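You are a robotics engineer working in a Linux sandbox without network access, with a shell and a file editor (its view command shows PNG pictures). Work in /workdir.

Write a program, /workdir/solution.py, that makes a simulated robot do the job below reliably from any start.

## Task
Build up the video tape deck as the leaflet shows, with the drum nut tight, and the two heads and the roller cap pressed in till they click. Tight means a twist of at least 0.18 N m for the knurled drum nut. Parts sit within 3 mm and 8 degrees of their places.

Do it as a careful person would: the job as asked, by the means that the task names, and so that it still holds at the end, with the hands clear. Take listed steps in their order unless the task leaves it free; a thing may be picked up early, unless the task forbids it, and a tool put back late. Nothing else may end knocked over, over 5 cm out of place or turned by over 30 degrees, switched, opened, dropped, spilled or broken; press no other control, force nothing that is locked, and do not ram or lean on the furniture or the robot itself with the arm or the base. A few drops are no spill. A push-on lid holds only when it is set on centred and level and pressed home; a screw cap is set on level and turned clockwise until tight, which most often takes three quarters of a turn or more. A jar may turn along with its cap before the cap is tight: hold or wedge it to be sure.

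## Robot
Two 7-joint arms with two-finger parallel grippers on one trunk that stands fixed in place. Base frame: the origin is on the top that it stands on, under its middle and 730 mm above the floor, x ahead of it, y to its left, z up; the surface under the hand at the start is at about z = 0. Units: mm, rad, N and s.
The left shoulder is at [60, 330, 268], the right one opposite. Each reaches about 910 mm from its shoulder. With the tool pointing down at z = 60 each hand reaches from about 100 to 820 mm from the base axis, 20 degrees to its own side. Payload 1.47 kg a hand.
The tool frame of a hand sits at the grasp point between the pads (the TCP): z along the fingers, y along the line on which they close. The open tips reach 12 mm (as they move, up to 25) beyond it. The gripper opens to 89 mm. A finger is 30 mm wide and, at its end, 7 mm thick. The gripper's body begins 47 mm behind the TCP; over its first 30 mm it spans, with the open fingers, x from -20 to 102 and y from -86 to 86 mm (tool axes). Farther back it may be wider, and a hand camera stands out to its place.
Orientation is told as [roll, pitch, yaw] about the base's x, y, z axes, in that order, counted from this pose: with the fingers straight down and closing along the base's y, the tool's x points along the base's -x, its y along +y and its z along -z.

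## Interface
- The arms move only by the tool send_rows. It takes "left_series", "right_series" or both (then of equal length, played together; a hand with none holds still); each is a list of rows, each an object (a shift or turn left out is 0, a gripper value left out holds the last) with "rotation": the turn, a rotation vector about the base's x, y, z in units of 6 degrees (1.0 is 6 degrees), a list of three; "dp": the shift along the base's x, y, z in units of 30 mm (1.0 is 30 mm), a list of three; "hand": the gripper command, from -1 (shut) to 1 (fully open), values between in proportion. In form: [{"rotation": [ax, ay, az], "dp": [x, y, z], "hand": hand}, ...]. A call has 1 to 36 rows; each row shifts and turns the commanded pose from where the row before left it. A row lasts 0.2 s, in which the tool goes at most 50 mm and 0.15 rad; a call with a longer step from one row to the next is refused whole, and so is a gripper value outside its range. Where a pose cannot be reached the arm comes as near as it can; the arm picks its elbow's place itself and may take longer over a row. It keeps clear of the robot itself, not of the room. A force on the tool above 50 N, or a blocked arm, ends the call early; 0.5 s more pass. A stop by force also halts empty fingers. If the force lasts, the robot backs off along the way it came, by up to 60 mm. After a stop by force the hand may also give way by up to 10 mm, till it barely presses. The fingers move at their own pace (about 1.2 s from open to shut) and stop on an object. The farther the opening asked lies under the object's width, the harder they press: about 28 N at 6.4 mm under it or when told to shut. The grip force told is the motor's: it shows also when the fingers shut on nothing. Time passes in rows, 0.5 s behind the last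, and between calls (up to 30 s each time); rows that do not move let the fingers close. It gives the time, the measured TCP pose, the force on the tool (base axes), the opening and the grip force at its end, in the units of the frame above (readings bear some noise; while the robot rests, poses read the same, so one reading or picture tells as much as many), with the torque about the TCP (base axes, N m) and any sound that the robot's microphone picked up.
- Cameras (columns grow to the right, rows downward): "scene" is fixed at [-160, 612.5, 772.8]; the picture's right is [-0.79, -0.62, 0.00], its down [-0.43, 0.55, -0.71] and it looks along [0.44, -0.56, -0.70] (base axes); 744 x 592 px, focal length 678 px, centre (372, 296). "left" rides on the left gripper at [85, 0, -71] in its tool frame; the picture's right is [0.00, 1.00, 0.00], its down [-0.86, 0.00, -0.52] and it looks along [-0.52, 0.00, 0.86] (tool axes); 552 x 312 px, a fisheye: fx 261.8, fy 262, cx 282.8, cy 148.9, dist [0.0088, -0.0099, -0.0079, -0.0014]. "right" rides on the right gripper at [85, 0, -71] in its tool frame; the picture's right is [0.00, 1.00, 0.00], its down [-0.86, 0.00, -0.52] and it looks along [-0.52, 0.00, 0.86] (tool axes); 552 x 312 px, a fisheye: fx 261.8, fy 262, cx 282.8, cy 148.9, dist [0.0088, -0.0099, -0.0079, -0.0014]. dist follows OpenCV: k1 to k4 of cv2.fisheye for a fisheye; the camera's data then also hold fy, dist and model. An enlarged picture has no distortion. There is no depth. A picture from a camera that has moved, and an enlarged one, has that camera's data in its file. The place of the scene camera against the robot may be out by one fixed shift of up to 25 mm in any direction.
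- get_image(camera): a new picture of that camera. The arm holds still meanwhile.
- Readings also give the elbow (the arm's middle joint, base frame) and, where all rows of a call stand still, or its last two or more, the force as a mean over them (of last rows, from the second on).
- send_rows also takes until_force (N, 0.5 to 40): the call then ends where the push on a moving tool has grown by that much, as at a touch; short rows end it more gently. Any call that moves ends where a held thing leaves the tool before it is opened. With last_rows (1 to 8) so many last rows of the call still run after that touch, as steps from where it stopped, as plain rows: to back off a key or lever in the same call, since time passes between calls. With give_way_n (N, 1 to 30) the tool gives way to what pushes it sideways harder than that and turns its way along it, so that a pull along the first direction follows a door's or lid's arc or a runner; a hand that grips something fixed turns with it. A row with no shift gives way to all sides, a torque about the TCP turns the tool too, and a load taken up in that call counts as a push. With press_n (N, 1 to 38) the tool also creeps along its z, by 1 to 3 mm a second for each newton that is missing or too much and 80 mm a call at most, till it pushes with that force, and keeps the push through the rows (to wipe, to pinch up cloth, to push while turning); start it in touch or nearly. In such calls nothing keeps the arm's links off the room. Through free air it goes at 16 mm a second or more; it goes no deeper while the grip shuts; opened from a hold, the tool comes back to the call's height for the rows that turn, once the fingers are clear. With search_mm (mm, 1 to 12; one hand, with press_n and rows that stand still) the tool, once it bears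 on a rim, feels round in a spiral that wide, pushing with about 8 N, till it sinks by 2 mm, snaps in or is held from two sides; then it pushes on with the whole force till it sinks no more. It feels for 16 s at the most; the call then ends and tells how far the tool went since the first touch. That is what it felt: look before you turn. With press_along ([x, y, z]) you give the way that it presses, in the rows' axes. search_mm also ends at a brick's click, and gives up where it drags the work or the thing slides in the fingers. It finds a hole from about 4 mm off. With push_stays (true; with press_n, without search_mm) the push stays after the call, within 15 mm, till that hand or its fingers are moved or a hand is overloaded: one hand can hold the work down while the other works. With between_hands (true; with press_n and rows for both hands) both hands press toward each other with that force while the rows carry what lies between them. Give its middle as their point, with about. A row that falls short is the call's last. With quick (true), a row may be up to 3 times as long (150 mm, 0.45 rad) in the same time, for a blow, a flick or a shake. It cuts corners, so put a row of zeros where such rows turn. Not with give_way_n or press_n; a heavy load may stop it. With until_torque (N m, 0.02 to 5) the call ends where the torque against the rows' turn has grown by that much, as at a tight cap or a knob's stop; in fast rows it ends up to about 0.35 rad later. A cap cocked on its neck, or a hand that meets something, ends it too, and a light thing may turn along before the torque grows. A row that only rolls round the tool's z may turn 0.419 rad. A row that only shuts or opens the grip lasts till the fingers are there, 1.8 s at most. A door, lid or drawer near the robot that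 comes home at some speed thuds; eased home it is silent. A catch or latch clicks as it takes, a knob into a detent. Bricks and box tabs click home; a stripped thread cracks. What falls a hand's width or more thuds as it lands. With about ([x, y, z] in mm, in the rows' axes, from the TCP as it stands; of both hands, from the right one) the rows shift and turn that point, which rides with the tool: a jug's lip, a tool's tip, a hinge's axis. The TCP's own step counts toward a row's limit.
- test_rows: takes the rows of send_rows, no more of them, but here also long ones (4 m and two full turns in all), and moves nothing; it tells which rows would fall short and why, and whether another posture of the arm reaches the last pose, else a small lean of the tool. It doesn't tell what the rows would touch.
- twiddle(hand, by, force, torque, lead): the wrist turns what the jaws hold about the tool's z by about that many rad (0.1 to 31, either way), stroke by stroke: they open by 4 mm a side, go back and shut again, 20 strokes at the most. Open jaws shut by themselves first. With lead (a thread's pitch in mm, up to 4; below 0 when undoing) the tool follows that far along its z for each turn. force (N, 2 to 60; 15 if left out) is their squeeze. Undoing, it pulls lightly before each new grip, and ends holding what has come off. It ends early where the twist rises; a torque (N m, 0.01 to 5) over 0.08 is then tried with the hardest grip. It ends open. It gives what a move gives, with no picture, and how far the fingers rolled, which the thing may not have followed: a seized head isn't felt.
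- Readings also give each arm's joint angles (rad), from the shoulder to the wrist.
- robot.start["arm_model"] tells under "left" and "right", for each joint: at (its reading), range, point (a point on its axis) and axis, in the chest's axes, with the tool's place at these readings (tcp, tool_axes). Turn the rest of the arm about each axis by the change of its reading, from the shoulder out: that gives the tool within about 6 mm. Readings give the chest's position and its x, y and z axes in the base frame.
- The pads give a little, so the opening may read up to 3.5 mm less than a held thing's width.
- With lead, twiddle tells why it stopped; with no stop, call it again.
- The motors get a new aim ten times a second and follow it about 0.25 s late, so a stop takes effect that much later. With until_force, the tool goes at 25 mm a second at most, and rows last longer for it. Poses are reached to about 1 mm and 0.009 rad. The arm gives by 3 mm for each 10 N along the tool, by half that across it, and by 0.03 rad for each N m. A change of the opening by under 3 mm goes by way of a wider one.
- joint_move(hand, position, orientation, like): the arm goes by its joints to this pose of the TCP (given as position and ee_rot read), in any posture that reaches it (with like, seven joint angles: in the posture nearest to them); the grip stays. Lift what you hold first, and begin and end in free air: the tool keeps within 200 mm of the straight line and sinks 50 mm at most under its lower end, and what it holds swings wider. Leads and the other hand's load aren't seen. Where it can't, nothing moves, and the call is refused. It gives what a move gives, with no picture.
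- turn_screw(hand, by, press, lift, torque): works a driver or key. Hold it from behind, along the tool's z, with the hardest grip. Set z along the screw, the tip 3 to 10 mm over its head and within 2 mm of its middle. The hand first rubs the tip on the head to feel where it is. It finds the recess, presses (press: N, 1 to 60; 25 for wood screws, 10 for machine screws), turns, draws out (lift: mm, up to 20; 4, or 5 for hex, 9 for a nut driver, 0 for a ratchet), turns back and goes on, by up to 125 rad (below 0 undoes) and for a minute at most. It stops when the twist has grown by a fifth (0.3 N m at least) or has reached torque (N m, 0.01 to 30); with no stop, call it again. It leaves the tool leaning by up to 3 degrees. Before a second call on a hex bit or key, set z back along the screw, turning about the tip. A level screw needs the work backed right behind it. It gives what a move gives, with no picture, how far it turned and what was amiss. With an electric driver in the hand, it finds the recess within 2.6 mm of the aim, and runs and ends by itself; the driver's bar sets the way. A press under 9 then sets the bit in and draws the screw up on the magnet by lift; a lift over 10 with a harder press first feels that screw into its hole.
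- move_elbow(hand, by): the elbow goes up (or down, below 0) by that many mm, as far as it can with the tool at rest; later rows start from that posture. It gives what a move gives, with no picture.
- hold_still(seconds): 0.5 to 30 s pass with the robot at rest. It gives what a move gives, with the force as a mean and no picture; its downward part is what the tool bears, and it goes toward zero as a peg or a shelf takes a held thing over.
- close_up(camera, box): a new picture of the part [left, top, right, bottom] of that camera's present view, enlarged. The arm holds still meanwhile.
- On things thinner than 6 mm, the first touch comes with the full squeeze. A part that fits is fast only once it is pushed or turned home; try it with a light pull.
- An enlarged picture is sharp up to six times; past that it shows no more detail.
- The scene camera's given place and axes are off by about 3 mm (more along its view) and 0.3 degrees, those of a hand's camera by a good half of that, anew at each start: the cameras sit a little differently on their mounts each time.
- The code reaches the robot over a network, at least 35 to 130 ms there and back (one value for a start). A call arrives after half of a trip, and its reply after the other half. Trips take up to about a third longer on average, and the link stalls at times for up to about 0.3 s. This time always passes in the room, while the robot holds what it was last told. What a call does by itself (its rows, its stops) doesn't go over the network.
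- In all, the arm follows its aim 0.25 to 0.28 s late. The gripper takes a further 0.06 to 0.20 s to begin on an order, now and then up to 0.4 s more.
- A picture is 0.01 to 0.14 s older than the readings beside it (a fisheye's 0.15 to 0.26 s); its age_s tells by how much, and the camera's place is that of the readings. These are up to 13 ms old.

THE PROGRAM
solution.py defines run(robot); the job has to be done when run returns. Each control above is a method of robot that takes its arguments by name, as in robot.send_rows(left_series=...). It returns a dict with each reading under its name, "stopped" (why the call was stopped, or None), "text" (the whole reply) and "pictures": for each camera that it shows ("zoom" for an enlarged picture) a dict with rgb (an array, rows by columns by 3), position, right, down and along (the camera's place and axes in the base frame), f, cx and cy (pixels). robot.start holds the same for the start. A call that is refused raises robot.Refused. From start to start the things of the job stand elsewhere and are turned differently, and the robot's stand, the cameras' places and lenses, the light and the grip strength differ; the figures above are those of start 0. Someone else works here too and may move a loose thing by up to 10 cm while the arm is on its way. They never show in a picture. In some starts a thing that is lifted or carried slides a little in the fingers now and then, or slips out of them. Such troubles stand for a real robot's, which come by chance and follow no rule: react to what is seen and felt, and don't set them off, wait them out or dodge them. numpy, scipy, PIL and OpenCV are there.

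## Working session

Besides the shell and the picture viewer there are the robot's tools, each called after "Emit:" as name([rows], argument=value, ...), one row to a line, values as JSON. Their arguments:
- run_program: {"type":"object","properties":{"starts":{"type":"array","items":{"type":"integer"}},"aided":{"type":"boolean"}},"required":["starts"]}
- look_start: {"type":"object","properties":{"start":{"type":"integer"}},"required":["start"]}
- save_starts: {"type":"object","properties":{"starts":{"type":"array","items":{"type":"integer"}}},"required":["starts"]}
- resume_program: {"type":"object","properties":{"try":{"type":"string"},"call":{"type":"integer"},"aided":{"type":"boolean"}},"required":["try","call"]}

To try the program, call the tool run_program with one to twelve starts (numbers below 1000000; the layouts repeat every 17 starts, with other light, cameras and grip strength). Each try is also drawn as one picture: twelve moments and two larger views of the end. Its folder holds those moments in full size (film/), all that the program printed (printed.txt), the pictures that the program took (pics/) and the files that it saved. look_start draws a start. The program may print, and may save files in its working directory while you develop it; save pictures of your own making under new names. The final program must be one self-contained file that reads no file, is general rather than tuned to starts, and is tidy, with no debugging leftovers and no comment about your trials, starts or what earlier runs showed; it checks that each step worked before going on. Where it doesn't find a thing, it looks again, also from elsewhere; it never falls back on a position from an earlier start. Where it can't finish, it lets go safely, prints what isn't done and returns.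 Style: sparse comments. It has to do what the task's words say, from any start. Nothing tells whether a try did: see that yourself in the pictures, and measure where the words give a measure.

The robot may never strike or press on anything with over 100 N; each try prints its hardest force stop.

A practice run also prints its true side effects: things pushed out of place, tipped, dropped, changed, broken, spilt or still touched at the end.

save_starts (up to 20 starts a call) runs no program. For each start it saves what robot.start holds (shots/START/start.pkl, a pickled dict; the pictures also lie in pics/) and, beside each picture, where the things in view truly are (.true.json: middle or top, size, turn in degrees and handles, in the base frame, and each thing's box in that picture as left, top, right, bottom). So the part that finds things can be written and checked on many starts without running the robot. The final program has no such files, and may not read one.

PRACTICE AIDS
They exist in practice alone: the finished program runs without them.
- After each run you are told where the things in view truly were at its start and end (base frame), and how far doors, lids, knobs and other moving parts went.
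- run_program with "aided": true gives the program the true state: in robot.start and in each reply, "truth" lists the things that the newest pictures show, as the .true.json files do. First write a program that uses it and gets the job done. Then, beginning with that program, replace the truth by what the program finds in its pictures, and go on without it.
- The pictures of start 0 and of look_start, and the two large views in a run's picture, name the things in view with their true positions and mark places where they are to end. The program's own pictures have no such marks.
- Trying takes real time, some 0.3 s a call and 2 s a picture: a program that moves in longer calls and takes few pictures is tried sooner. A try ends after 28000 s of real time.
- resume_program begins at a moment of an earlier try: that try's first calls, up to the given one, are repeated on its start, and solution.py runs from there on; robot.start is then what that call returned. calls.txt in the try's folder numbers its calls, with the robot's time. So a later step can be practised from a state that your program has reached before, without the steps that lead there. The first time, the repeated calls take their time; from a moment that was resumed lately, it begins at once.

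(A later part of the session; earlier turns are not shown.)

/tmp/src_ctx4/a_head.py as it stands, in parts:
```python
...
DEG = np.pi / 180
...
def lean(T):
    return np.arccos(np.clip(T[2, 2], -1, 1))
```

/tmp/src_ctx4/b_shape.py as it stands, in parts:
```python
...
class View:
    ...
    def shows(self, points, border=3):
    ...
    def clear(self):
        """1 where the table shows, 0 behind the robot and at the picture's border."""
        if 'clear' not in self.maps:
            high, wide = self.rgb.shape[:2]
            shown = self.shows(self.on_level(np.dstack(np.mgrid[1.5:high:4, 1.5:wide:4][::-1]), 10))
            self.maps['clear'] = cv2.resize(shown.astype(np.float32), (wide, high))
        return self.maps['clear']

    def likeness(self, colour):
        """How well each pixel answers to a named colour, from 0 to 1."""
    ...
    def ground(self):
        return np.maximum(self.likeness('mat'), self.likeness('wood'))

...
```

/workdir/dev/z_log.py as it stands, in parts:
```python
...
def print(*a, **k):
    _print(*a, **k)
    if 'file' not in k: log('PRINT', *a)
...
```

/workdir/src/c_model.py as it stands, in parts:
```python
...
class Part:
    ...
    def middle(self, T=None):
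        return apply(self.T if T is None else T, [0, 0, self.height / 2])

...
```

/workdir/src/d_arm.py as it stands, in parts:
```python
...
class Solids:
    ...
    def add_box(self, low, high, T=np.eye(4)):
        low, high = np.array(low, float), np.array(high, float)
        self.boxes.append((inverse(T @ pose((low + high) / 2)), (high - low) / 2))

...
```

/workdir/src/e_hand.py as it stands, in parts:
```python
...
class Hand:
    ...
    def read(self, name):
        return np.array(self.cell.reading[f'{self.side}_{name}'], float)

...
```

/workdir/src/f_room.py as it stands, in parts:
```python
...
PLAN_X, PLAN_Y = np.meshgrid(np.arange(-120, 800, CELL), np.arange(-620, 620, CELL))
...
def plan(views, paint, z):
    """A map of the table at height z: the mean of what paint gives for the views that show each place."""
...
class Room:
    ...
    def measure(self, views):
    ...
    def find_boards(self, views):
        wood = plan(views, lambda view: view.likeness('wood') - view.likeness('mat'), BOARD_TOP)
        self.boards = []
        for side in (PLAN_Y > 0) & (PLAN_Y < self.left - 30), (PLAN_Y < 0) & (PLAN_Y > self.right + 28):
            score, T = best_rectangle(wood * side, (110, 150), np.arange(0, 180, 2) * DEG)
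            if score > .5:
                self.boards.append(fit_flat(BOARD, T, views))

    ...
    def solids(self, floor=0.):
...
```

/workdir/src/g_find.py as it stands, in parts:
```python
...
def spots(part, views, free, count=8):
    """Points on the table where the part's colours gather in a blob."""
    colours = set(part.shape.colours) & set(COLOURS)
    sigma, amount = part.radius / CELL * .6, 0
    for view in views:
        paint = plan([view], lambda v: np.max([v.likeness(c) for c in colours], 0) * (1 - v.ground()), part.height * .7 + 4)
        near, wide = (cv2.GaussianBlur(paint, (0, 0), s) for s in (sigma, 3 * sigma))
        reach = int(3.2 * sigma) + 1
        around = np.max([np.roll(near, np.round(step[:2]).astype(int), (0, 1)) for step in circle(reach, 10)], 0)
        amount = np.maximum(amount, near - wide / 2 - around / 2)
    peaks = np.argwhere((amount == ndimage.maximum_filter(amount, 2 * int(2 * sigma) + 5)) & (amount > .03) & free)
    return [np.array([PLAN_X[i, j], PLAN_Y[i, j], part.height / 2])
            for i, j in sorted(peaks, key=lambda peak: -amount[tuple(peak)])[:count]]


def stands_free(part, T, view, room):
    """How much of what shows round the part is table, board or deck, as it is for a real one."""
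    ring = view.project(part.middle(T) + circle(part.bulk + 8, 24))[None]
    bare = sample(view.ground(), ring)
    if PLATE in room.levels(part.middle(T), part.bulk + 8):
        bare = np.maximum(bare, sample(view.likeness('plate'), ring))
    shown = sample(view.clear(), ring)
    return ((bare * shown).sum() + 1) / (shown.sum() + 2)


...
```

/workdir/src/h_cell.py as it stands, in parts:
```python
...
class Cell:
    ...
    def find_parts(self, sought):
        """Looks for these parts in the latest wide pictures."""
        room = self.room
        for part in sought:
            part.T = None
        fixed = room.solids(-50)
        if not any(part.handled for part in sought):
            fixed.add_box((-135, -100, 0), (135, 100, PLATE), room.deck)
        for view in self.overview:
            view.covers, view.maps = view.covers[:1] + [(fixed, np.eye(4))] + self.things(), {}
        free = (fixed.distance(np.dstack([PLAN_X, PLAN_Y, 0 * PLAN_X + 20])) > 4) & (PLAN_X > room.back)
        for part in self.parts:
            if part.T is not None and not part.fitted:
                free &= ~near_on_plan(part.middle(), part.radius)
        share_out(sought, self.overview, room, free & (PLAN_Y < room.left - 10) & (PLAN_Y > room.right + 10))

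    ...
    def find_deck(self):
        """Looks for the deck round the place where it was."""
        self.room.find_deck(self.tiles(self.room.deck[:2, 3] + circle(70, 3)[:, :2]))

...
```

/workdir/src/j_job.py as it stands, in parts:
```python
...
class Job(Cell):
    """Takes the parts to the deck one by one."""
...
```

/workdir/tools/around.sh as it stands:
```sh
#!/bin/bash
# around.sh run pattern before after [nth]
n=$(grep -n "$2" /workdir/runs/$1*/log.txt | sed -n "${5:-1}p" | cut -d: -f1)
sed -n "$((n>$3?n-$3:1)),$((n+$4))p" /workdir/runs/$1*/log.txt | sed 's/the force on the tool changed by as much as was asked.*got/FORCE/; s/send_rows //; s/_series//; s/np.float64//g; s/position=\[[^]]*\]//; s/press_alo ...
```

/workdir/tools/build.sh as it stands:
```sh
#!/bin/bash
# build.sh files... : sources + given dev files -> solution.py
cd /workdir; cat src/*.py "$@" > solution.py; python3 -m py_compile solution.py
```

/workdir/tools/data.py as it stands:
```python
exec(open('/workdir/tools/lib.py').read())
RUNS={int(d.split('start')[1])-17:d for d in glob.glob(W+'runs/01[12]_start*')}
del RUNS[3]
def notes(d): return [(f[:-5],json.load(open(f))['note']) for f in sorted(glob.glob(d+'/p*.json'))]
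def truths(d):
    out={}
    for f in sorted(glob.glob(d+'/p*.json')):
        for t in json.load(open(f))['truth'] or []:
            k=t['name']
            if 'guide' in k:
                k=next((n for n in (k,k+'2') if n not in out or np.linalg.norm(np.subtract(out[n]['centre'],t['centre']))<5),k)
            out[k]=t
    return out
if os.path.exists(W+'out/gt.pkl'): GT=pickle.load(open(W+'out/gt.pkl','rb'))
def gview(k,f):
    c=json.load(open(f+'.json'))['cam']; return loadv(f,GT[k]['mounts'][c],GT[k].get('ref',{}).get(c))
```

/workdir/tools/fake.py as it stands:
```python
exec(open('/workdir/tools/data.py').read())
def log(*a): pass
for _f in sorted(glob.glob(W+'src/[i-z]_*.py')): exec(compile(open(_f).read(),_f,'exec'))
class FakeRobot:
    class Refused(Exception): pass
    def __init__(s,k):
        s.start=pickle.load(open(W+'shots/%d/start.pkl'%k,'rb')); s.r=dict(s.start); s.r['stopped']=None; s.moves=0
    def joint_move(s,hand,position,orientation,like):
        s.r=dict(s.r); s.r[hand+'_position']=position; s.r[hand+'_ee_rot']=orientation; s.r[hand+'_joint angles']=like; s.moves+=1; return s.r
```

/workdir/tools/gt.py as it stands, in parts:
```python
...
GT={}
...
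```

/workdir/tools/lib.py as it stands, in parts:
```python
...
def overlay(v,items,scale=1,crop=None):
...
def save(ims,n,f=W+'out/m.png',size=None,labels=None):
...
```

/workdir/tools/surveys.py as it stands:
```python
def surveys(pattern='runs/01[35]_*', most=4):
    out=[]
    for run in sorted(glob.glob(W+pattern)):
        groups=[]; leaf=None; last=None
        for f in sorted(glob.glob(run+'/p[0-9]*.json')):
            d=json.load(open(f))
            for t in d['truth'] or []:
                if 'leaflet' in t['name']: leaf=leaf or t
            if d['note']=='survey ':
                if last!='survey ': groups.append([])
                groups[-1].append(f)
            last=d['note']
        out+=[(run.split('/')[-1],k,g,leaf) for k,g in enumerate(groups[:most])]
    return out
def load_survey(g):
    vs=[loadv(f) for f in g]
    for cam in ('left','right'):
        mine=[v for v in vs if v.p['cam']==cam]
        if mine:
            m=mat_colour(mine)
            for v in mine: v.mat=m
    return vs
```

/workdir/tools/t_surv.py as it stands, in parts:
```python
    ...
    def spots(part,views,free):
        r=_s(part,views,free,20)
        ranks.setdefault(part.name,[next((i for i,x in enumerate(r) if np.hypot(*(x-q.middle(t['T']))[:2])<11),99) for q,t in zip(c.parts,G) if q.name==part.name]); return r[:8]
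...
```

```bash
cd /workdir && cat > /tmp/t.py <<'E'
exec(open('/workdir/tools/fake.py').read()); exec(open('/workdir/tools/surveys.py').read())
ims=[]
for L,g,names in ((10,None,['head drum']),(4,surveys('runs/015_start38',1)[0][2],['sound head','guide roller'])):
    vs=load_survey(g) if g else [gview(L,f) for f,n in notes(RUNS[L]) if n=='tile']
    c=Job(FakeRobot(L)); c.room.measure(vs); c.room.find_deck(vs); c.room.find_boards(vs); c.overview=vs
    _s=sightings
    def sightings(part,views,room,free):
        r=_s(part,views,room,free)
        if part.name in names:
            print(part.name,'spots',[p[:2].astype(int).tolist() for p in spots(part,views,free)]); print('    ',[(round(w),round(float(s),2),part.middle(T)[:2].astype(int).tolist()) for w,s,T in r])
        return r
    c.find_parts(c.parts); sightings=_s
    for p,g in zip(c.parts,GT[L]['parts']):
        if p.name in names:
            m=p.middle(g['T']); print('  true',p.name,m,lean(g['T'])/DEG,'found',p.T is not None and p.middle())
            for v in vs:
                if v.shows(m[None])[0] and 'guide' not in p.name:
                    ims.append(overlay(v,[],1,(m,140))); rgb=v.rgb; v.rgb=np.uint8(255*np.dstack([v.ground(),v.likeness('green' if L==10 else 'mirror'),v.clear()*.5])); ims.append(overlay(v,[],1,(m,140))); v.rgb=rgb
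save(ims,6,size=160)
E
python3 /tmp/t.py 2>&1 | cut -c1-260 | sed 's/np.float64//g'
```

```text
head drum spots [[210, -401], [450, -242], [477, -347], [345, 463], [522, 322], [402, 298], [249, 481], [81, 481]]
     [(429, 0.63, [210, -404]), (247, 0.44, [450, -242]), (245, 0.45, [477, -346]), (37, 0.07, [340, 454]), (161, 0.35, [525, 320]), (62, 0.23, [244, 482]), (44, 0.2, [80, 482])]
head drum spots [[345, 463], [249, 481], [81, 481], [609, 481], [516, 481], [33, -113], [81, 55], [183, 370]]
     [(37, 0.07, [340, 454]), (62, 0.23, [244, 482]), (44, 0.2, [80, 482]), (31, 0.12, [616, 490]), (24, 0.1, [525, 490])]
  true head drum [343.31 447.73   8.5 ] 0.1387610180054359 found [244.8  482.8   26.09]
sound head spots [[492, -419], [372, -314], [420, -221], [-42, -476], [642, -479], [75, 478], [267, 247], [39, -116]]
     [(191, 0.62, [487, -424]), (209, 0.65, [369, -312]), (130, 0.39, [429, -225]), (95, 0.41, [-46, -482]), (103, 0.43, [647, -486]), (54, 0.25, [67, 487]), (25, 0.17, [261, 240])]
guide roller spots [[330, 295], [324, 382], [243, -209], [543, 331], [267, 247], [279, 436], [354, -299], [579, 268]]
     [(57, 0.49, [333, 295]), (36, 0.38, [317, 380]), (31, 0.37, [246, -203]), (0, 0.0, [258, 238]), (47, 0.42, [277, 441]), (7, 0.12, [363, -308]), (50, 0.46, [578, 265])]
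sound head spots [[-42, -476], [642, -479], [75, 478], [39, -116], [624, 481], [324, 481], [510, 481], [567, 481]]
     [(95, 0.41, [-46, -482]), (103, 0.43, [647, -486]), (54, 0.25, [67, 487]), (46, 0.18, [633, 488]), (46, 0.18, [327, 487]), (34, 0.16, [519, 488]), (42, 0.17, [567, 488])]
guide roller spots [[330, 295], [324, 382], [543, 331], [279, 436], [39, -116], [216, 133], [81, 58], [-45, -479]]
     [(57, 0.49, [333, 295]), (36, 0.38, [317, 380]), (47, 0.42, [277, 441]), (27, 0.24, [-52, -483])]
  true sound head [273.61 435.84  15.05] 0.03623724786194602 found [ 647.4 -486.8   13. ]
  true guide roller [332.41 296.04  21.43] 0.056905794264146166 found [333.   295.6   21.52]
  true guide roller [317.68 381.11  21.46] 0.04537669787969699 found [277.2  441.4    7.37]
```

View /workdir/out/m.png

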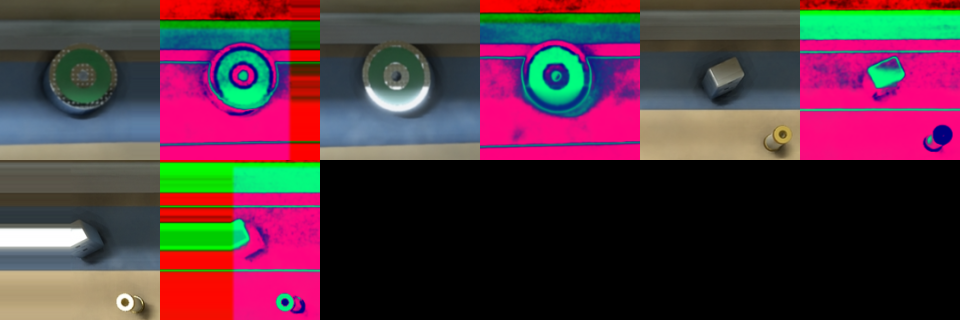

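```bash
cd /workdir && python3 - <<'E'
def sub(f, a, b):
    s = open(f).read()
    assert s.count(a) == 1, (f, a[:60], s.count(a))
    open(f, 'w').write(s.replace(a, b))
f='src/g_find.py'
sub(f,"paint = plan([view],","paint = free * plan([view],")
sub(f,"return ((bare * shown).sum() + 1) / (shown.sum() + 2)","return (bare * shown + .25 * (1 - shown)).mean()")
f='src/h_cell.py'
sub(f,"(PLAN_Y < room.left - 10) & (PLAN_Y > room.right + 10))","(PLAN_Y < room.left - 22) & (PLAN_Y > room.right + 20))")
sub(f,"        fixed = room.solids(-50)\n","""        fixed = room.solids(-50)
        for y0, y1 in (room.left - 16, room.left), (room.right, room.right + 14):
            fixed.add_box((-200, y0, 0), (900, y1, 70))
""")
E
export OMP_NUM_THREADS=1 OPENBLAS_NUM_THREADS=1; python3 tools/t_surv.py 0 > /tmp/o1 & python3 tools/t_surv.py 1 > /tmp/o2; wait; cat /tmp/o1 /tmp/o2
```

```text
L0 1 0 2 1 0 1 0 1 1 0 0 0 2 1 475 22s
L2 3 0 2 0 0 0 0 3 3 0 0 0 2 0 475 22s
L5 3 0 2 1 0 0 0 1 1 0 0 1 2 1 475 23s
L7 3 0 1 2 0 2 0 1 1 0 0 1 2 1 475 20s
L10 3 0 1 2 0 2 0 8 8 0 0 0 0 0 476 21s
L12 1 0 1 1 0 0 0 1 1 0 0 0 2 1 476 19s
L14 3 0 2 0 0 1 0 1 1 0 0 0 2 1 476 24s
L16 3 0 0 0 0 3 0 1 1 0 0 0 2 0 476 21s
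013_start2 3 0 0 0 0 0 0 4 4 0 0 0 2 0 476 24s
015_start35 2 0 1 0 0 1 0 1 1(guide roller 7) 0 0 0 1 0 476 23s
015_start38 3 0 0 3 0 1 0 1 1 0 0 0 2 1 476 23s
015_start40 3 0 1 0 0 1 0 1 1 0 0 0 2 1 476 21s
L1 2 0 0 0 0 1 0 1 1 0 0 0 1 0 459 20s
L4 3 0 1 3 0 1 0 2 2 0 0 0 2 1 459 24s
L6 2 0 1 0 0 1 0 1 1 0 0 0 2 1 459 19s
L8 3 0 1 0 0 3 0 1 1 0 0 0 0 1 459 20s
L11 3 0 1 1 0 3 0 1 1 0 0 0 1 1 465 21s
L13 3 0 2 0 0 1 0 1 1 0 0 0 1 1 465 20s
L15 3 0 1 0 0 0 0 1 1 0 0 0 1 1 465 21s
013_start0 3 99(erase head 999) 99(lower drum 999) 1 0 1 0 1 1 0 0 0 2 1 465 23s
015_start34 3 0 2 1 0 1 0 1 1 0 0 0 2 0 465 22s
015_start39 3 0 2 1 0 0 0 2 2 0 0 1 1 0 465 23s
015_start41 3 0 2 2 0 2 0 1 1 0 0 1 2 1(grey reel 7) 465 23s
```

```bash
cd /workdir && tools/build.sh dev/z_log.py
```

```text
(no output)
```

Emit:
run_program(starts=[52,54,56,58,60,62,64,66], aided=true)

```text
start 52: the program ran to its end; ended at 1069 s after 523 calls; force stops 0; side effects: none; picture: runs/016_start52/film.png
truly, at the start (base frame, mm): video tape deck middle [371.0, -72.0, 42.0], turned 88.0 degrees; large white gear middle [45.0, -456.0, 10.0], turned 1.0 degrees; small blue gear middle [590.0, -336.0, 10.0], turned -159.0 degrees; grey reel table middle [100.0, -122.0, 13.0], turned -53.0 degrees; black reel table middle [424.0, -303.0, 22.0], turned 120.0 degrees; orange clutch wheel middle [321.0, -420.0, 19.0], turned -46.0 degrees; dull lower drum middle [463.0, 325.0, 18.0], turned -130.0 degrees; green-topped head drum middle [320.0, 133.0, 14.0], turned -134.0 degrees; white guide roller middle [329.0, 226.0, 22.0], turned 107.0 degrees; white guide roller middle [170.0, 82.0, 13.0], turned -47.0 degrees; rubber pinch roller middle [330.0, -488.0, 11.0],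 turned -40.0 degrees; knurled drum nut middle [168.0, 355.0, 12.0], turned -126.0 degrees; red erase head middle [213.0, 16.0, 15.0], turned 159.0 degrees; silver sound head middle [218.0, 278.0, 24.0], turned -36.0 degrees; yellow roller cap middle [214.0, -341.0, 15.0], turned -10.0 degrees; drum and head board middle [329.0, 256.0, 5.0], turned -86.0 degrees
truly, at the end (base frame, mm): video tape deck middle [371.0, -72.0, 42.0], turned 88.0 degrees; large white gear middle [45.0, -456.0, 10.0], turned 1.0 degrees; small blue gear middle [590.0, -336.0, 10.0], turned -159.0 degrees; grey reel table middle [100.0, -122.0, 13.0], turned -53.0 degrees; black reel table middle [424.0, -303.0, 22.0], turned 120.0 degrees; orange clutch wheel middle [321.0, -420.0, 19.0], turned -46.0 degrees; dull lower drum middle [323.0, -93.0, 49.0], turned 153.0 degrees; green-topped head drum middle [323.0, -92.0, 66.0], turned 177.0 degrees; white guide roller middle [329.0, 226.0, 22.0], turned 107.0 degrees; white guide roller middle [170.0, 82.0, 13.0], turned -47.0 degrees; rubber pinch roller middle [330.0, -488.0, 11.0], turned -40.0 degrees; knurled drum nut middle [168.0, 355.0, 12.0], turned -126.0 degrees; red erase head middle [306.0, -178.0, 49.0], turned 88.0 degrees; silver sound head middle [299.0, -20.0, 49.0], turned 88.0 degrees; yellow roller cap middle [214.0, -341.0, 15.0], turned -10.0 degrees; thick copper wire spool middle [413.0, 516.0, 345.0], turned 87.0 degrees
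drum nut: the hand does not get to its place
drum nut: the hand does not get to its place
drum nut: the hand does not get to its place
drum nut: the hand does not get to its place
drum nut: the hand does not get to its place
drum nut: the hand does not get to its place
drum nut: the hand does not get to its place
drum nut: the hand does not get to its place
drum nut: the hand does not get to its place
drum nut: the hand does not get to its place
drum nut: the hand does not get to its place
drum nut: the hand does not get to its place
drum nut: the hand does not get to its place
drum nut: the hand does not get to its place
drum nut: the hand does not get to its place
drum nut: the hand does not get to its place
the drum nut could not be fitted
not done: drum nut, pinch roller, roller cap, guide roller, guide roller, small gear, large gear, clutch wheel, black reel, grey reel
523 calls 88 pics 956 s real, 1069 s sim

start 54: the program ran to its end; ended at 689 s after 348 calls; force stops 0; side effects: none; picture: runs/016_start54/film.png
truly, at the start (base frame, mm): video tape deck middle [379.0, -32.0, 42.0], turned 162.0 degrees; large white gear middle [649.0, -318.0, 10.0], turned 51.0 degrees; small blue gear middle [481.0, -270.0, 19.0], turned -107.0 degrees; grey reel table middle [554.0, -281.0, 13.0], turned 88.0 degrees; black reel table middle [234.0, -363.0, 22.0], turned 109.0 degrees; orange clutch wheel middle [442.0, -426.0, 17.0], turned -13.0 degrees; dull lower drum middle [567.0, 268.0, 9.0], turned 5.0 degrees; green-topped head drum middle [594.0, 363.0, 8.0], turned 123.0 degrees; white guide roller middle [357.0, 155.0, 13.0], turned -140.0 degrees; white guide roller middle [185.0, 267.0, 13.0], turned 30.0 degrees; rubber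 pinch roller middle [299.0, -424.0, 20.0], turned -98.0 degrees; knurled drum nut middle [268.0, 210.0, 16.0], turned 128.0 degrees; red erase head middle [415.0, 333.0, 24.0], turned -38.0 degrees; silver sound head middle [235.0, 323.0, 24.0], turned -112.0 degrees; yellow roller cap middle [387.0, -282.0, 15.0], turned 165.0 degrees; drum and head board middle [370.0, 305.0, 5.0], turned -90.0 degrees
truly, at the end (base frame, mm): video tape deck middle [379.0, -33.0, 42.0], turned 162.0 degrees; large white gear middle [649.0, -318.0, 10.0], turned 51.0 degrees; small blue gear middle [481.0, -270.0, 19.0], turned -107.0 degrees; grey reel table middle [554.0, -281.0, 13.0], turned 88.0 degrees; black reel table middle [234.0, -363.0, 22.0], turned 109.0 degrees; orange clutch wheel middle [442.0, -426.0, 17.0], turned -13.0 degrees; dull lower drum middle [567.0, 268.0, 9.0], turned 5.0 degrees; green-topped head drum middle [594.0, 363.0, 8.0], turned 123.0 degrees; white guide roller middle [357.0, 155.0, 13.0], turned -140.0 degrees; white guide roller middle [185.0, 267.0, 13.0], turned 30.0 degrees; rubber pinch roller middle [299.0, -424.0, 20.0], turned -98.0 degrees; knurled drum nut middle [268.0, 210.0, 16.0], turned 128.0 degrees; red erase head middle [464.0, -124.0, 49.0], turned 163.0 degrees; silver sound head middle [309.0, -88.0, 49.0], turned 163.0 degrees; yellow roller cap middle [387.0, -282.0, 15.0], turned 165.0 degrees; parts carton middle [343.0, 563.0, 343.0], turned 170.0 degrees
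lower drum: there is no way to grip it
lower drum: there is no way to grip it
lower drum: there is no way to grip it
lower drum: there is no way to grip it
lower drum: there is no way to grip it
lower drum: there is no way to grip it
lower drum: there is no way to grip it
lower drum: there is no way to grip it
lower drum: there is no way to grip it
lower drum: there is no way to grip it
lower drum: there is no way to grip it
lower drum: there is no way to grip it
lower drum: there is no way to grip it
lower drum: there is no way to grip it
lower drum: there is no way to grip it
lower drum: there is no way to grip it
the lower drum could not be fitted
not done: lower drum, head drum, drum nut, pinch roller, roller cap, guide roller, guide roller, small gear, large gear, clutch wheel, black reel, grey reel
348 calls 61 pics 656 s real, 688 s sim

start 56: the program ran to its end; ended at 1983 s after 1127 calls; force stops 0; side effects: none; picture: runs/016_start56/film.png
truly, at the start (base frame, mm): video tape deck middle [268.0, -44.0, 42.0], turned -144.0 degrees; large white gear middle [465.0, -360.0, 19.0], turned -11.0 degrees; small blue gear middle [219.0, -484.0, 10.0], turned 109.0 degrees; grey reel table middle [283.0, -265.0, 22.0], turned 18.0 degrees; black reel table middle [583.0, -354.0, 13.0], turned 62.0 degrees; orange clutch wheel middle [165.0, -313.0, 17.0], turned 134.0 degrees; dull lower drum middle [195.0, 321.0, 18.0], turned 32.0 degrees; green-topped head drum middle [459.0, 321.0, 17.0], turned -138.0 degrees; white guide roller middle [375.0, 130.0, 7.0], turned 158.0 degrees; white guide roller middle [409.0, 180.0, 22.0], turned 98.0 degrees; rubber pinch roller middle [355.0, -468.0, 10.0], turned 3.0 degrees; knurled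 drum nut middle [240.0, 152.0, 16.0], turned 77.0 degrees; red erase head middle [271.0, 357.0, 24.0], turned -12.0 degrees; silver sound head middle [459.0, 396.0, 15.0], turned -96.0 degrees; yellow roller cap middle [445.0, -235.0, 15.0], turned 159.0 degrees; thick copper wire spool middle [413.0, 516.0, 345.0], turned 86.0 degrees
truly, at the end (base frame, mm): video tape deck middle [268.0, -44.0, 42.0], turned -144.0 degrees; large white gear middle [195.0, -100.0, 47.0], turned 69.0 degrees; small blue gear middle [168.0, -63.0, 47.0], turned 11.0 degrees; grey reel table middle [292.0, 45.0, 50.0], turned 39.0 degrees; black reel table middle [219.0, -8.0, 50.0], turned -155.0 degrees; orange clutch wheel middle [255.0, 19.0, 47.0], turned -139.0 degrees; dull lower drum middle [314.0, -70.0, 49.0], turned -84.0 degrees; green-topped head drum middle [314.0, -70.0, 66.0], turned 93.0 degrees; white guide roller middle [341.0, -19.0, 52.0], turned 77.0 degrees; white guide roller middle [252.0, -73.0, 52.0], turned -2.0 degrees; rubber pinch roller middle [224.0, -161.0, 50.0], turned -178.0 degrees; knurled drum nut middle [314.0, -70.0, 81.0], turned 50.0 degrees; red erase head middle [391.0, -30.0, 49.0], turned -144.0 degrees; silver sound head middle [271.0, -134.0, 49.0], turned -144.0 degrees; yellow roller cap middle [224.0, -161.0, 68.0], turned -60.0 degrees; parts carton middle [293.0, 513.0, 343.0], turned 170.0 degrees
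roller cap: the right arm finds no free way
roller cap: the right arm finds no free way
large gear: the right arm finds no free way
clutch wheel: the hand does not get to its place
clutch wheel: the hand does not get to its place
clutch wheel: the hand does not get to its place
the deck is built
1068 calls 137 pics 1747 s real, 1983 s sim

start 58: the program ran to its end; ended at 1470 s after 769 calls; force stops 0; side effects: none; picture: runs/016_start58/film.png
truly, at the start (base frame, mm): video tape deck middle [228.0, -29.0, 42.0], turned -3.0 degrees; large white gear middle [499.0, -415.0, 15.0], turned -80.0 degrees; small blue gear middle [166.0, -253.0, 17.0], turned -103.0 degrees; grey reel table middle [305.0, -251.0, 22.0], turned -62.0 degrees; black reel table middle [307.0, -366.0, 22.0], turned 79.0 degrees; orange clutch wheel middle [248.0, -480.0, 14.0], turned 132.0 degrees; dull lower drum middle [462.0, 355.0, 18.0], turned 32.0 degrees; green-topped head drum middle [281.0, 380.0, 17.0], turned 150.0 degrees; white guide roller middle [192.0, 116.0, 13.0], turned 60.0 degrees; white guide roller middle [234.0, 302.0, 22.0], turned 91.0 degrees; rubber pinch roller middle [346.0, -174.0, 11.0], turned -133.0 degrees; knurled drum nut middle [334.0, 183.0, 16.0], turned 83.0 degrees; red erase head middle [220.0, 178.0, 24.0], turned 138.0 degrees; silver sound head middle [515.0, 218.0, 15.0], turned 38.0 degrees; yellow roller cap middle [422.0, -494.0, 6.0], turned 102.0 degrees; thick copper wire spool middle [413.0, 516.0, 345.0], turned 86.0 degrees
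truly, at the end (base frame, mm): video tape deck middle [228.0, -29.0, 42.0], turned -3.0 degrees; large white gear middle [320.0, -31.0, 47.0], turned -20.0 degrees; small blue gear middle [318.0, -77.0, 47.0], turned -54.0 degrees; grey reel table middle [153.0, -84.0, 50.0], turned 23.0 degrees; black reel table middle [243.0, -88.0, 50.0], turned 170.0 degrees; orange clutch wheel middle [198.0, -86.0, 47.0], turned 0.0 degrees; dull lower drum middle [208.0, 20.0, 49.0], turned -16.0 degrees; green-topped head drum middle [208.0, 20.0, 66.0], turned 132.0 degrees; white guide roller middle [155.0, -4.0, 52.0], turned 43.0 degrees; white guide roller middle [259.0, -17.0, 52.0], turned 134.0 degrees; rubber pinch roller middle [335.0, 34.0, 50.0], turned -26.0 degrees; knurled drum nut middle [208.0, 20.0, 81.0], turned 4.0 degrees; red erase head middle [123.0, 38.0, 49.0], turned 177.0 degrees; silver sound head middle [281.0, 43.0, 49.0], turned 177.0 degrees; yellow roller cap middle [335.0, 34.0, 68.0], turned 129.0 degrees; parts carton middle [293.0, 513.0, 343.0], turned 170.0 degrees
sound head: it is no longer where it was
the deck is built
767 calls 113 pics 1402 s real, 1470 s sim

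start 60: the program ran to its end; ended at 1445 s after 839 calls; force stops 0; side effects: none; picture: runs/016_start60/film.png
truly, at the start (base frame, mm): video tape deck middle [335.0, -8.0, 42.0], turned -12.0 degrees; large white gear middle [512.0, -245.0, 17.0], turned 84.0 degrees; small blue gear middle [496.0, -321.0, 19.0], turned -145.0 degrees; grey reel table middle [420.0, -182.0, 21.0], turned 102.0 degrees; black reel table middle [431.0, -282.0, 22.0], turned -169.0 degrees; orange clutch wheel middle [214.0, -272.0, 19.0], turned 104.0 degrees; dull lower drum middle [214.0, 234.0, 18.0], turned -149.0 degrees; green-topped head drum middle [557.0, 305.0, 8.0], turned 85.0 degrees; white guide roller middle [267.0, 341.0, 22.0], turned 155.0 degrees; white guide roller middle [416.0, 321.0, 22.0], turned -81.0 degrees; rubber pinch roller middle [338.0, -167.0, 11.0], turned 115.0 degrees; knurled drum nut middle [326.0, 224.0, 16.0], turned -84.0 degrees; red erase head middle [212.0, 387.0, 24.0], turned 25.0 degrees; silver sound head middle [431.0, 234.0, 24.0], turned 87.0 degrees; yellow roller cap middle [237.0, -446.0, 6.0], turned -28.0 degrees; thick copper wire spool middle [463.0, 566.0, 345.0], turned 86.0 degrees
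truly, at the end (base frame, mm): video tape deck middle [335.0, -8.0, 42.0], turned -12.0 degrees; large white gear middle [425.0, -25.0, 47.0], turned 112.0 degrees; small blue gear middle [416.0, -70.0, 47.0], turned -127.0 degrees; grey reel table middle [253.0, -49.0, 50.0], turned 161.0 degrees; black reel table middle [341.0, -68.0, 50.0], turned -121.0 degrees; orange clutch wheel middle [297.0, -59.0, 47.0], turned -96.0 degrees; dull lower drum middle [324.0, 44.0, 49.0], turned 153.0 degrees; green-topped head drum middle [324.0, 44.0, 66.0], turned -2.0 degrees; white guide roller middle [367.0, -1.0, 52.0], turned 103.0 degrees; white guide roller middle [267.0, 29.0, 52.0], turned 145.0 degrees; rubber pinch roller middle [452.0, 37.0, 50.0], turned -167.0 degrees; knurled drum nut middle [324.0, 44.0, 81.0], turned -130.0 degrees; red erase head middle [243.0, 76.0, 49.0], turned -12.0 degrees; silver sound head middle [400.0, 54.0, 49.0], turned -13.0 degrees; yellow roller cap middle [451.0, 37.0, 68.0], turned 170.0 degrees; parts carton middle [343.0, 563.0, 343.0], turned 170.0 degrees
guide roller: it is no longer where it was
the deck is built
806 calls 118 pics 1416 s real, 1445 s sim

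start 62: the program ran to its end; ended at 1597 s after 874 calls; force stops 0; side effects: none; picture: runs/016_start62/film.png
truly, at the start (base frame, mm): video tape deck middle [260.0, -13.0, 42.0], turned -12.0 degrees; large white gear middle [435.0, -212.0, 19.0], turned 67.0 degrees; small blue gear middle [178.0, -293.0, 19.0], turned -156.0 degrees; grey reel table middle [272.0, -361.0, 22.0], turned 91.0 degrees; black reel table middle [176.0, -209.0, 22.0], turned 83.0 degrees; orange clutch wheel middle [344.0, -391.0, 19.0], turned 150.0 degrees; dull lower drum middle [274.0, 184.0, 16.0], turned -133.0 degrees; green-topped head drum middle [371.0, 207.0, 17.0], turned 67.0 degrees; white guide roller middle [517.0, 379.0, 13.0], turned -4.0 degrees; white guide roller middle [478.0, 21.0, 13.0], turned -157.0 degrees; rubber pinch roller middle [161.0, -351.0, 20.0], turned -75.0 degrees; knurled drum nut middle [431.0, 382.0, 16.0], turned -88.0 degrees; red erase head middle [161.0, 205.0, 9.0], turned 80.0 degrees; silver sound head middle [457.0, 275.0, 24.0], turned -86.0 degrees; yellow roller cap middle [431.0, -314.0, 15.0], turned -174.0 degrees; gear board middle [311.0, -304.0, 5.0], turned -94.0 degrees
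truly, at the end (base frame, mm): video tape deck middle [260.0, -13.0, 42.0], turned -12.0 degrees; large white gear middle [351.0, -30.0, 47.0], turned 115.0 degrees; small blue gear middle [342.0, -75.0, 47.0], turned -168.0 degrees; grey reel table middle [178.0, -55.0, 50.0], turned 4.0 degrees; black reel table middle [266.0, -73.0, 50.0], turned 71.0 degrees; orange clutch wheel middle [222.0, -64.0, 47.0], turned 169.0 degrees; dull lower drum middle [248.0, 38.0, 49.0], turned -147.0 degrees; green-topped head drum middle [248.0, 38.0, 66.0], turned 11.0 degrees; white guide roller middle [293.0, -5.0, 52.0], turned 164.0 degrees; white guide roller middle [192.0, 24.0, 52.0], turned -124.0 degrees; rubber pinch roller middle [376.0, 33.0, 50.0], turned 13.0 degrees; knurled drum nut middle [248.0, 38.0, 81.0], turned -117.0 degrees; red erase head middle [167.0, 69.0, 49.0], turned -12.0 degrees; silver sound head middle [324.0, 50.0, 49.0], turned 169.0 degrees; yellow roller cap middle [376.0, 33.0, 68.0], turned -95.0 degrees; insulated wire reel middle [586.0, 554.0, 333.0], turned -128.0 degrees
drum nut: the left arm finds no free way
clutch wheel: the right arm finds no free way
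clutch wheel: the right arm finds no free way
the deck is built
819 calls 119 pics 1493 s real, 1597 s sim

start 64: the program did not end by itself; ended at 202 s after 114 calls; force stops 0; side effects: none; picture: runs/016_start64/film.png
truly, at the start (base frame, mm): video tape deck middle [297.0, 22.0, 42.0], turned -162.0 degrees; large white gear middle [443.0, -419.0, 19.0], turned -70.0 degrees; small blue gear middle [297.0, -301.0, 19.0], turned 93.0 degrees; grey reel table middle [569.0, -281.0, 13.0], turned 75.0 degrees; black reel table middle [396.0, -285.0, 22.0], turned 142.0 degrees; orange clutch wheel middle [239.0, -303.0, 19.0], turned 15.0 degrees; dull lower drum middle [269.0, 349.0, 18.0], turned 30.0 degrees; green-topped head drum middle [250.0, 263.0, 17.0], turned 94.0 degrees; white guide roller middle [525.0, 9.0, 13.0], turned -23.0 degrees; white guide roller middle [251.0, 173.0, 7.0], turned 179.0 degrees; rubber pinch roller middle [515.0, -100.0, 11.0], turned 132.0 degrees; knurled drum nut middle [627.0, 341.0, 7.0], turned 100.0 degrees; red erase head middle [94.0, 183.0, 15.0], turned -159.0 degrees; silver sound head middle [605.0, 280.0, 15.0], turned 6.0 degrees; yellow roller cap middle [298.0, -423.0, 15.0], turned -16.0 degrees; parts carton middle [343.0, 563.0, 343.0], turned 170.0 degrees
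truly, at the end (base frame, mm): video tape deck middle [297.0, 22.0, 42.0], turned -162.0 degrees; large white gear middle [443.0, -419.0, 19.0], turned -70.0 degrees; small blue gear middle [297.0, -301.0, 19.0], turned 93.0 degrees; grey reel table middle [569.0, -281.0, 13.0], turned 75.0 degrees; black reel table middle [396.0, -285.0, 22.0], turned 142.0 degrees; orange clutch wheel middle [239.0, -303.0, 19.0], turned 15.0 degrees; dull lower drum middle [269.0, 349.0, 18.0], turned 30.0 degrees; green-topped head drum middle [250.0, 263.0, 17.0], turned 94.0 degrees; white guide roller middle [525.0, 9.0, 13.0], turned -23.0 degrees; white guide roller middle [251.0, 173.0, 7.0], turned 179.0 degrees; rubber pinch roller middle [515.0, -100.0, 11.0], turned 132.0 degrees; knurled drum nut middle [627.0, 341.0, 7.0], turned 100.0 degrees; red erase head middle [94.0, 183.0, 15.0], turned -159.0 degrees; silver sound head middle [273.0, -65.0, 49.0], turned -162.0 degrees; yellow roller cap middle [298.0, -423.0, 15.0], turned -16.0 degrees; drum and head board middle [370.0, 305.0, 5.0], turned -90.0 degrees

start 66: the program ran to its end; ended at 670 s after 411 calls; force stops 0; side effects: none; picture: runs/016_start66/film.png
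truly, at the start (base frame, mm): video tape deck middle [205.0, 12.0, 42.0], turned 107.0 degrees; large white gear middle [461.0, -197.0, 19.0], turned 100.0 degrees; small blue gear middle [241.0, -348.0, 19.0], turned 50.0 degrees; grey reel table middle [310.0, -224.0, 22.0], turned -100.0 degrees; black reel table middle [320.0, -403.0, 22.0], turned -153.0 degrees; orange clutch wheel middle [227.0, -186.0, 17.0], turned -44.0 degrees; dull lower drum middle [273.0, 232.0, 18.0], turned -117.0 degrees; green-topped head drum middle [504.0, 260.0, 17.0], turned 136.0 degrees; white guide roller middle [148.0, 256.0, 13.0], turned -177.0 degrees; white guide roller middle [481.0, 445.0, 13.0], turned -30.0 degrees; rubber pinch roller middle [472.0, -258.0, 20.0], turned 52.0 degrees; knurled drum nut middle [270.0, 444.0, 7.0], turned -49.0 degrees; red erase head middle [508.0, 64.0, 15.0], turned -27.0 degrees; silver sound head middle [409.0, 48.0, 15.0], turned -20.0 degrees; yellow roller cap middle [223.0, -295.0, 15.0], turned 101.0 degrees; thick copper wire spool middle [463.0, 566.0, 345.0], turned 86.0 degrees
truly, at the end (base frame, mm): video tape deck middle [205.0, 12.0, 42.0], turned 107.0 degrees; large white gear middle [461.0, -197.0, 19.0], turned 100.0 degrees; small blue gear middle [241.0, -348.0, 19.0], turned 50.0 degrees; grey reel table middle [310.0, -224.0, 22.0], turned -100.0 degrees; black reel table middle [320.0, -403.0, 22.0], turned -153.0 degrees; orange clutch wheel middle [227.0, -186.0, 17.0], turned -44.0 degrees; dull lower drum middle [165.0, -23.0, 49.0], turned 174.0 degrees; green-topped head drum middle [166.0, -23.0, 66.0], turned 2.0 degrees; white guide roller middle [148.0, 256.0, 13.0], turned -177.0 degrees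; white guide roller middle [481.0, 445.0, 13.0], turned -30.0 degrees; rubber pinch roller middle [472.0, -258.0, 20.0], turned 52.0 degrees; knurled drum nut middle [276.0, 429.0, 13.0], turned -33.0 degrees; red erase head middle [177.0, -109.0, 49.0], turned -73.0 degrees; silver sound head middle [120.0, 38.0, 49.0], turned -74.0 degrees; yellow roller cap middle [223.0, -295.0, 15.0], turned 101.0 degrees; thick copper wire spool middle [463.0, 566.0, 345.0], turned 86.0 degrees
erase head: the right arm finds no free way
drum nut: the arm was stopped on its way
drum nut: there is no way to grip it
drum nut: there is no way to grip it
drum nut: there is no way to grip it
drum nut: there is no way to grip it
drum nut: there is no way to grip it
drum nut: there is no way to grip it
drum nut: there is no way to grip it
drum nut: there is no way to grip it
drum nut: there is no way to grip it
drum nut: there is no way to grip it
drum nut: there is no way to grip it
drum nut: there is no way to grip it
drum nut: there is no way to grip it
drum nut: there is no way to grip it
the drum nut could not be fitted
not done: drum nut, pinch roller, roller cap, guide roller, guide roller, small gear, large gear, clutch wheel, black reel, grey reel
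360 calls 74 pics 675 s real, 670 s sim
```

```bash
cd /workdir; tail -5 runs/016_start64/printed.txt; tail -12 runs/016_start64/log.txt | cut -c1-200; ls runs/016_start64 | tail -5; echo ---52; grep -n -A14 ">> take drum nut" runs/016_start52/log.txt | grep -E "out of reach|plan|take" | sed 's/F\[.*g[0-9]* //' | cut -c1-260 | head -20; grep "plan" runs/016_start52/log.txt | tail -22 | cut -c1-110
```

```text
>> confirm sound head
  #107 p021 left
   seat [0.09, 0.06, -0.37, 0.6, 0.07, -0.02] share 0.48 edges 1.03
>> inspect erase head
  #108 192s joint_move hand=left position=[205.16, 51.24, 265.58] -> [205.9, 51.6, 265.6] F[-0.1, 0.3, 0.2] M[-0.01, 0.03, 0.01] w40.0 g0 
  #109 194s joint_move hand=left position=[138.1, 106.75, 159.36] -> [138.1, 107.4, 159.7] F[0.4, -0.3, -0.1] M[-0.01, 0.02, 0.0] w40.0 g0 
  #111 p022 left
   pin 1 1 [ 93.45 183.05  15.  ] lean 180 share 0.84 edges 0.80
  #112 201s joint_move hand=left position=[251.25, 125.61, 136.9] -> [252.0, 125.6, 137.1] F[0.3, 0.7, -0.4] M[0.01, 0.02, 0.0] w40.0 g0 
  #114 p023 left
   pin 2 1 [ 93.44 183.19  14.99] lean 0 share 0.68 edges 0.72
   plan left seat ('10.2', 'pitch -15', array([-0.  , -6.47, 42.03]), np.float64(14.0)) 4s
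p023.json
p023.png
pics
printed.txt
solution.py
---52
237:>> take drum nut
246-  #213 394s send_rows left_series=6 until_force=5 -> [176.9, 356.9, 37.1] left hand out of reach, approached as far as the arm can: row 6 (row 6: the arm would meet the robot's body; short by 4.0 mm and 0.0 rad)
264:>> take drum nut
272-  #231 429s send_rows right_series=6 until_force=5 -> [177.8, 351.7, 55.0] right hand out of reach, approached as far as the arm can: row 3 (row 3: the arm would meet the robot's body; short by 4.0 mm and 0.0 rad)
292:>> take drum nut
301-  #252 469s send_rows left_series=6 until_force=5 -> [175.7, 358.6, 47.3] left hand out of reach, approached as far as the arm can: row 5 (row 5: the arm would meet the robot's body; short by 4.0 mm and 0.0 rad)
319:>> take drum nut
331-  #274 514s send_rows left_series=6 until_force=5 -> [177.9, 350.5, 56.1] left hand out of reach, approached as far as the arm can: row 2 (row 2: the arm would meet the robot's body; short by 4.0 mm and 0.0 rad)
356:>> take drum nut
363-  #298 563s send_rows right_series=6 until_force=5 -> [179.7, 348.6, 44.0] right hand out of reach, approached as far as the arm can: row 4 (row 4: the arm would meet the robot's body; short by 4.0 mm and 0.0 rad)
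383:>> take drum nut
389-  #316 604s send_rows left_series=6 until_force=5 -> [177.2, 357.6, 37.2] left hand out of reach, approached as far as the arm can: row 6 (row 6: the arm would meet the robot's body; short by 5.0 mm and 0.0 rad)
413:>> take drum nut
423-  #336 650s send_rows left_series=6 until_force=5 -> [177.5, 351.1, 53.9] left hand out of reach, approached as far as the arm can: row 3 (row 3: the arm would meet the robot's body; short by 4.0 mm and 0.0 rad)
448:>> take drum nut
455-  #360 701s send_rows right_series=6 until_force=5 -> [178.2, 349.9, 56.2] right hand out of reach, approached as far as the arm can: row 2 (row 2: the arm would meet the robot's body; short by 3.0 mm and 0.0 rad)
458-  #362 706s send_rows right_series=16 until_force=12 -> [177.9, 350.0, 96.9] right hand out of reach, approached as far as the arm can: row 10 (row 10: the arm would meet the robot's body; short by 4.0 mm and 0.0 rad)
481:>> take drum nut
487-  #378 746s send_rows left_series=6 until_force=5 -> [177.1, 357.0, 37.3] left hand out of reach, approached as far as the arm can: row 6 (row 6: the arm would meet the robot's body; short by 5.0 mm and 0.0 rad)
511:>> take drum nut
   plan left stand None 1s
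   plan right stand None 1s
   plan left move ('23.2', 'pitch 90', array([19.55,  0.  , 19.  ]), np.float64(26.0)) 1s
   plan right move None 1s
   plan left seat None 0s
   plan right seat None 0s
   plan left stand None 1s
   plan right stand None 1s
   plan left move ('22.1', 'pitch 90', array([19.55,  0.  , 19.  ]), np.float64(26.0)) 1s
   plan right move None 1s
   plan left seat None 0s
   plan right seat None 0s
   plan left stand None 2s
   plan right stand None 2s
   plan left move ('26.7', 'pitch -75', array([-18.71,   0.  ,  24.84]), np.float64(26.0)) 1s
   plan right move None 1s
   plan left seat None 0s
   plan right seat None 0s
   plan left stand None 2s
   plan right stand None 2s
   plan left move ('25.9', 'pitch 90', array([19.55,  0.  , 19.  ]), np.float64(26.0)) 2s
   plan right move None 1s
```

```bash
cd /workdir && echo ---54; grep -E "plan|pin " runs/016_start54/log.txt | sed -n 7,20p | cut -c1-150; echo ---66; tools/around.sh 016_start66 "stopped on its way" 22 30
```

```text
---54
   plan left seat ('3.0', 'pitch 0', array([ 0.,  0., 39.]), np.float64(18.0)) 3s
   pin 1 1 [563.31 267.47  19.5 ] lean 8 share 0.80 edges 0.52
   pin 2 1 [567.36 267.9    9.05] lean 0 share 0.84 edges 0.83
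   plan left seat None 0s
   plan right seat None 0s
   plan left stand None 1s
   plan right stand None 1s
   plan left seat None 0s
   plan right seat None 0s
   plan left stand None 1s
   plan right stand None 1s
   pin 1 1 [567.7  267.9    9.05] lean 0 share 0.87 edges 0.88
   pin 2 1 [567.55 267.91   9.03] lean 0 share 0.82 edges 0.81
   plan left seat None 0s
---66
 #220 393s joint_move hand=left -> [427.7 386.6 128.4] F[-0.6 0.4 0.0] w72.6 g0 
 #222 p042 left
 pin 2 1 [270.04 444.23 7.02] lean 0 share 0.80 edges 0.61
 plan left seat None 0s
 #223 397s joint_move hand=left -> [299.7 349.3 519.8] F[-0.9 -0.8 -0.7] w72.6 g0 
 plan right seat None 0s
 plan left stand ('8.0' 'pitch -15' array([-6.35 0.  31.6 ]) (26.0)) 2s
 plan right stand ('8.7' 'pitch -30' array([-2.27 0.  32.76]) (26.0)) 2s
>> take drum nut
 #224 402s left=2 -> [299.8 349.3 519.8] F[-0.1 -0.1 0.8] w40.3 g0 
 #225 404s joint_move hand=left -> [577.8 225.4 510.0] F[0.3 1.2 0.0] w40.3 g0 
 #226 406s joint_move hand=left -> [560.7 395.0 302.4] F[0.7 0.4 0.5] w40.3 g0 
 #227 408s joint_move hand=left -> [269.6 432.9 131.1] F[-0.4 -0.7 -0.1] w40.3 g0 
 #228 412s left=17 until_force=5 -> [269.7 431.7 48.4] F[-0.2 -0.7 0.0] w40.3 g0 
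 #230 p043 left
 #231 413s left=1 -> [269.7 431.7 49.5] F[1.4 0.1 -1.1] w40.3 g0 
 #232 414s left=1 -> [270.0 432.8 49.4] F[1.0 -0.4 -0.2] w40.3 g0 
 #233 416s left=4 until_force=5 -> [270.9 437.4 31.1] F[-1.0 -0.6 0.3] w40.3 g0 
 #234 417s left=2 -> [270.9 437.4 31.2] F[0.6 0.1 0.4] w25.8 g28 
 #235 422s left=23 until_force=12 -> [270.2 437.2 143.8] F[-0.3 -0.6 -0.6] w23.3 g1 heard: thud
>> set_down drum nut
 #236 423s joint_move hand=left -> [269.7 437.2 143.4] F[0.3 -0.8 0.0] w0.1 g21 stopped (left hand): the held thing left the tool; the commanded pose is now the measured 
PRINT drum nut: the arm was stopped on its way
>> back_off
 #238 427s left=2 -> [269.9 437.2 143.5] F[-0.2 0.2 0.4] w9.9 g0 
>> search drum nut
 #239 431s joint_move hand=left -> [269.9 365.7 313.7] F[-0.3 0.5 -0.5] w9.9 g0 
 #241 p044 left
 #242 434s joint_move hand=left -> [270.1 341.5 311.2] F[-0.1 -0.3 -0.6] w9.9 g0 
 #244 p045 left
>> inspect drum nut
 #245 438s joint_move hand=left -> [319.5 352.5 156.9] F[0.4 0.3 -0.5] w9.9 g0 
 #247 p046 left
 pin 1 1 [275.98 428.3 13.19] lean 90 share 0.76 edges 0.77
 #248 443s joint_move hand=left -> [246.9 263.5 135.1] F[0.1 1.2 0.3] w9.9 g0 
 #250 p047 left
 pin 2 1 [276.06 428.34 13.21] lean 90 share 0.68 edges 0.62
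 plan left stand None 0s
 #251 446s joint_move hand=left -> [309.9 233.0 205.0] F[0.5 0.8 -0.9] w9.9 g0 
 #252 449s joint_move hand=left -> [691.8 313.8 401.1] F[-0.3 -0.1 0.3] w9.9 g0 
 #253 451s joint_move hand=left -> [435.1 457.8 455.8] F[-0.5 -0.4 0.7] w9.9 g0 
 #254 453s joint_move hand=left -> [300.0 349.5 519.9] F[0.6 -0.1 -0.3] w9.9 g0 
 #255 454s joint_move hand=left -> [300.6 350.6 519.5] F[0.3 0.6 -1.0] w9.9 g0 
 plan right stand None 0s
 plan left move None 0s
 plan right move None 0s
 plan left stand None 0s
 plan right stand None 0s
 plan left move None 1s
 plan right move None 0s
PRINT drum nut: there is no way to grip it
>> back_off
>> inspect drum nut
```

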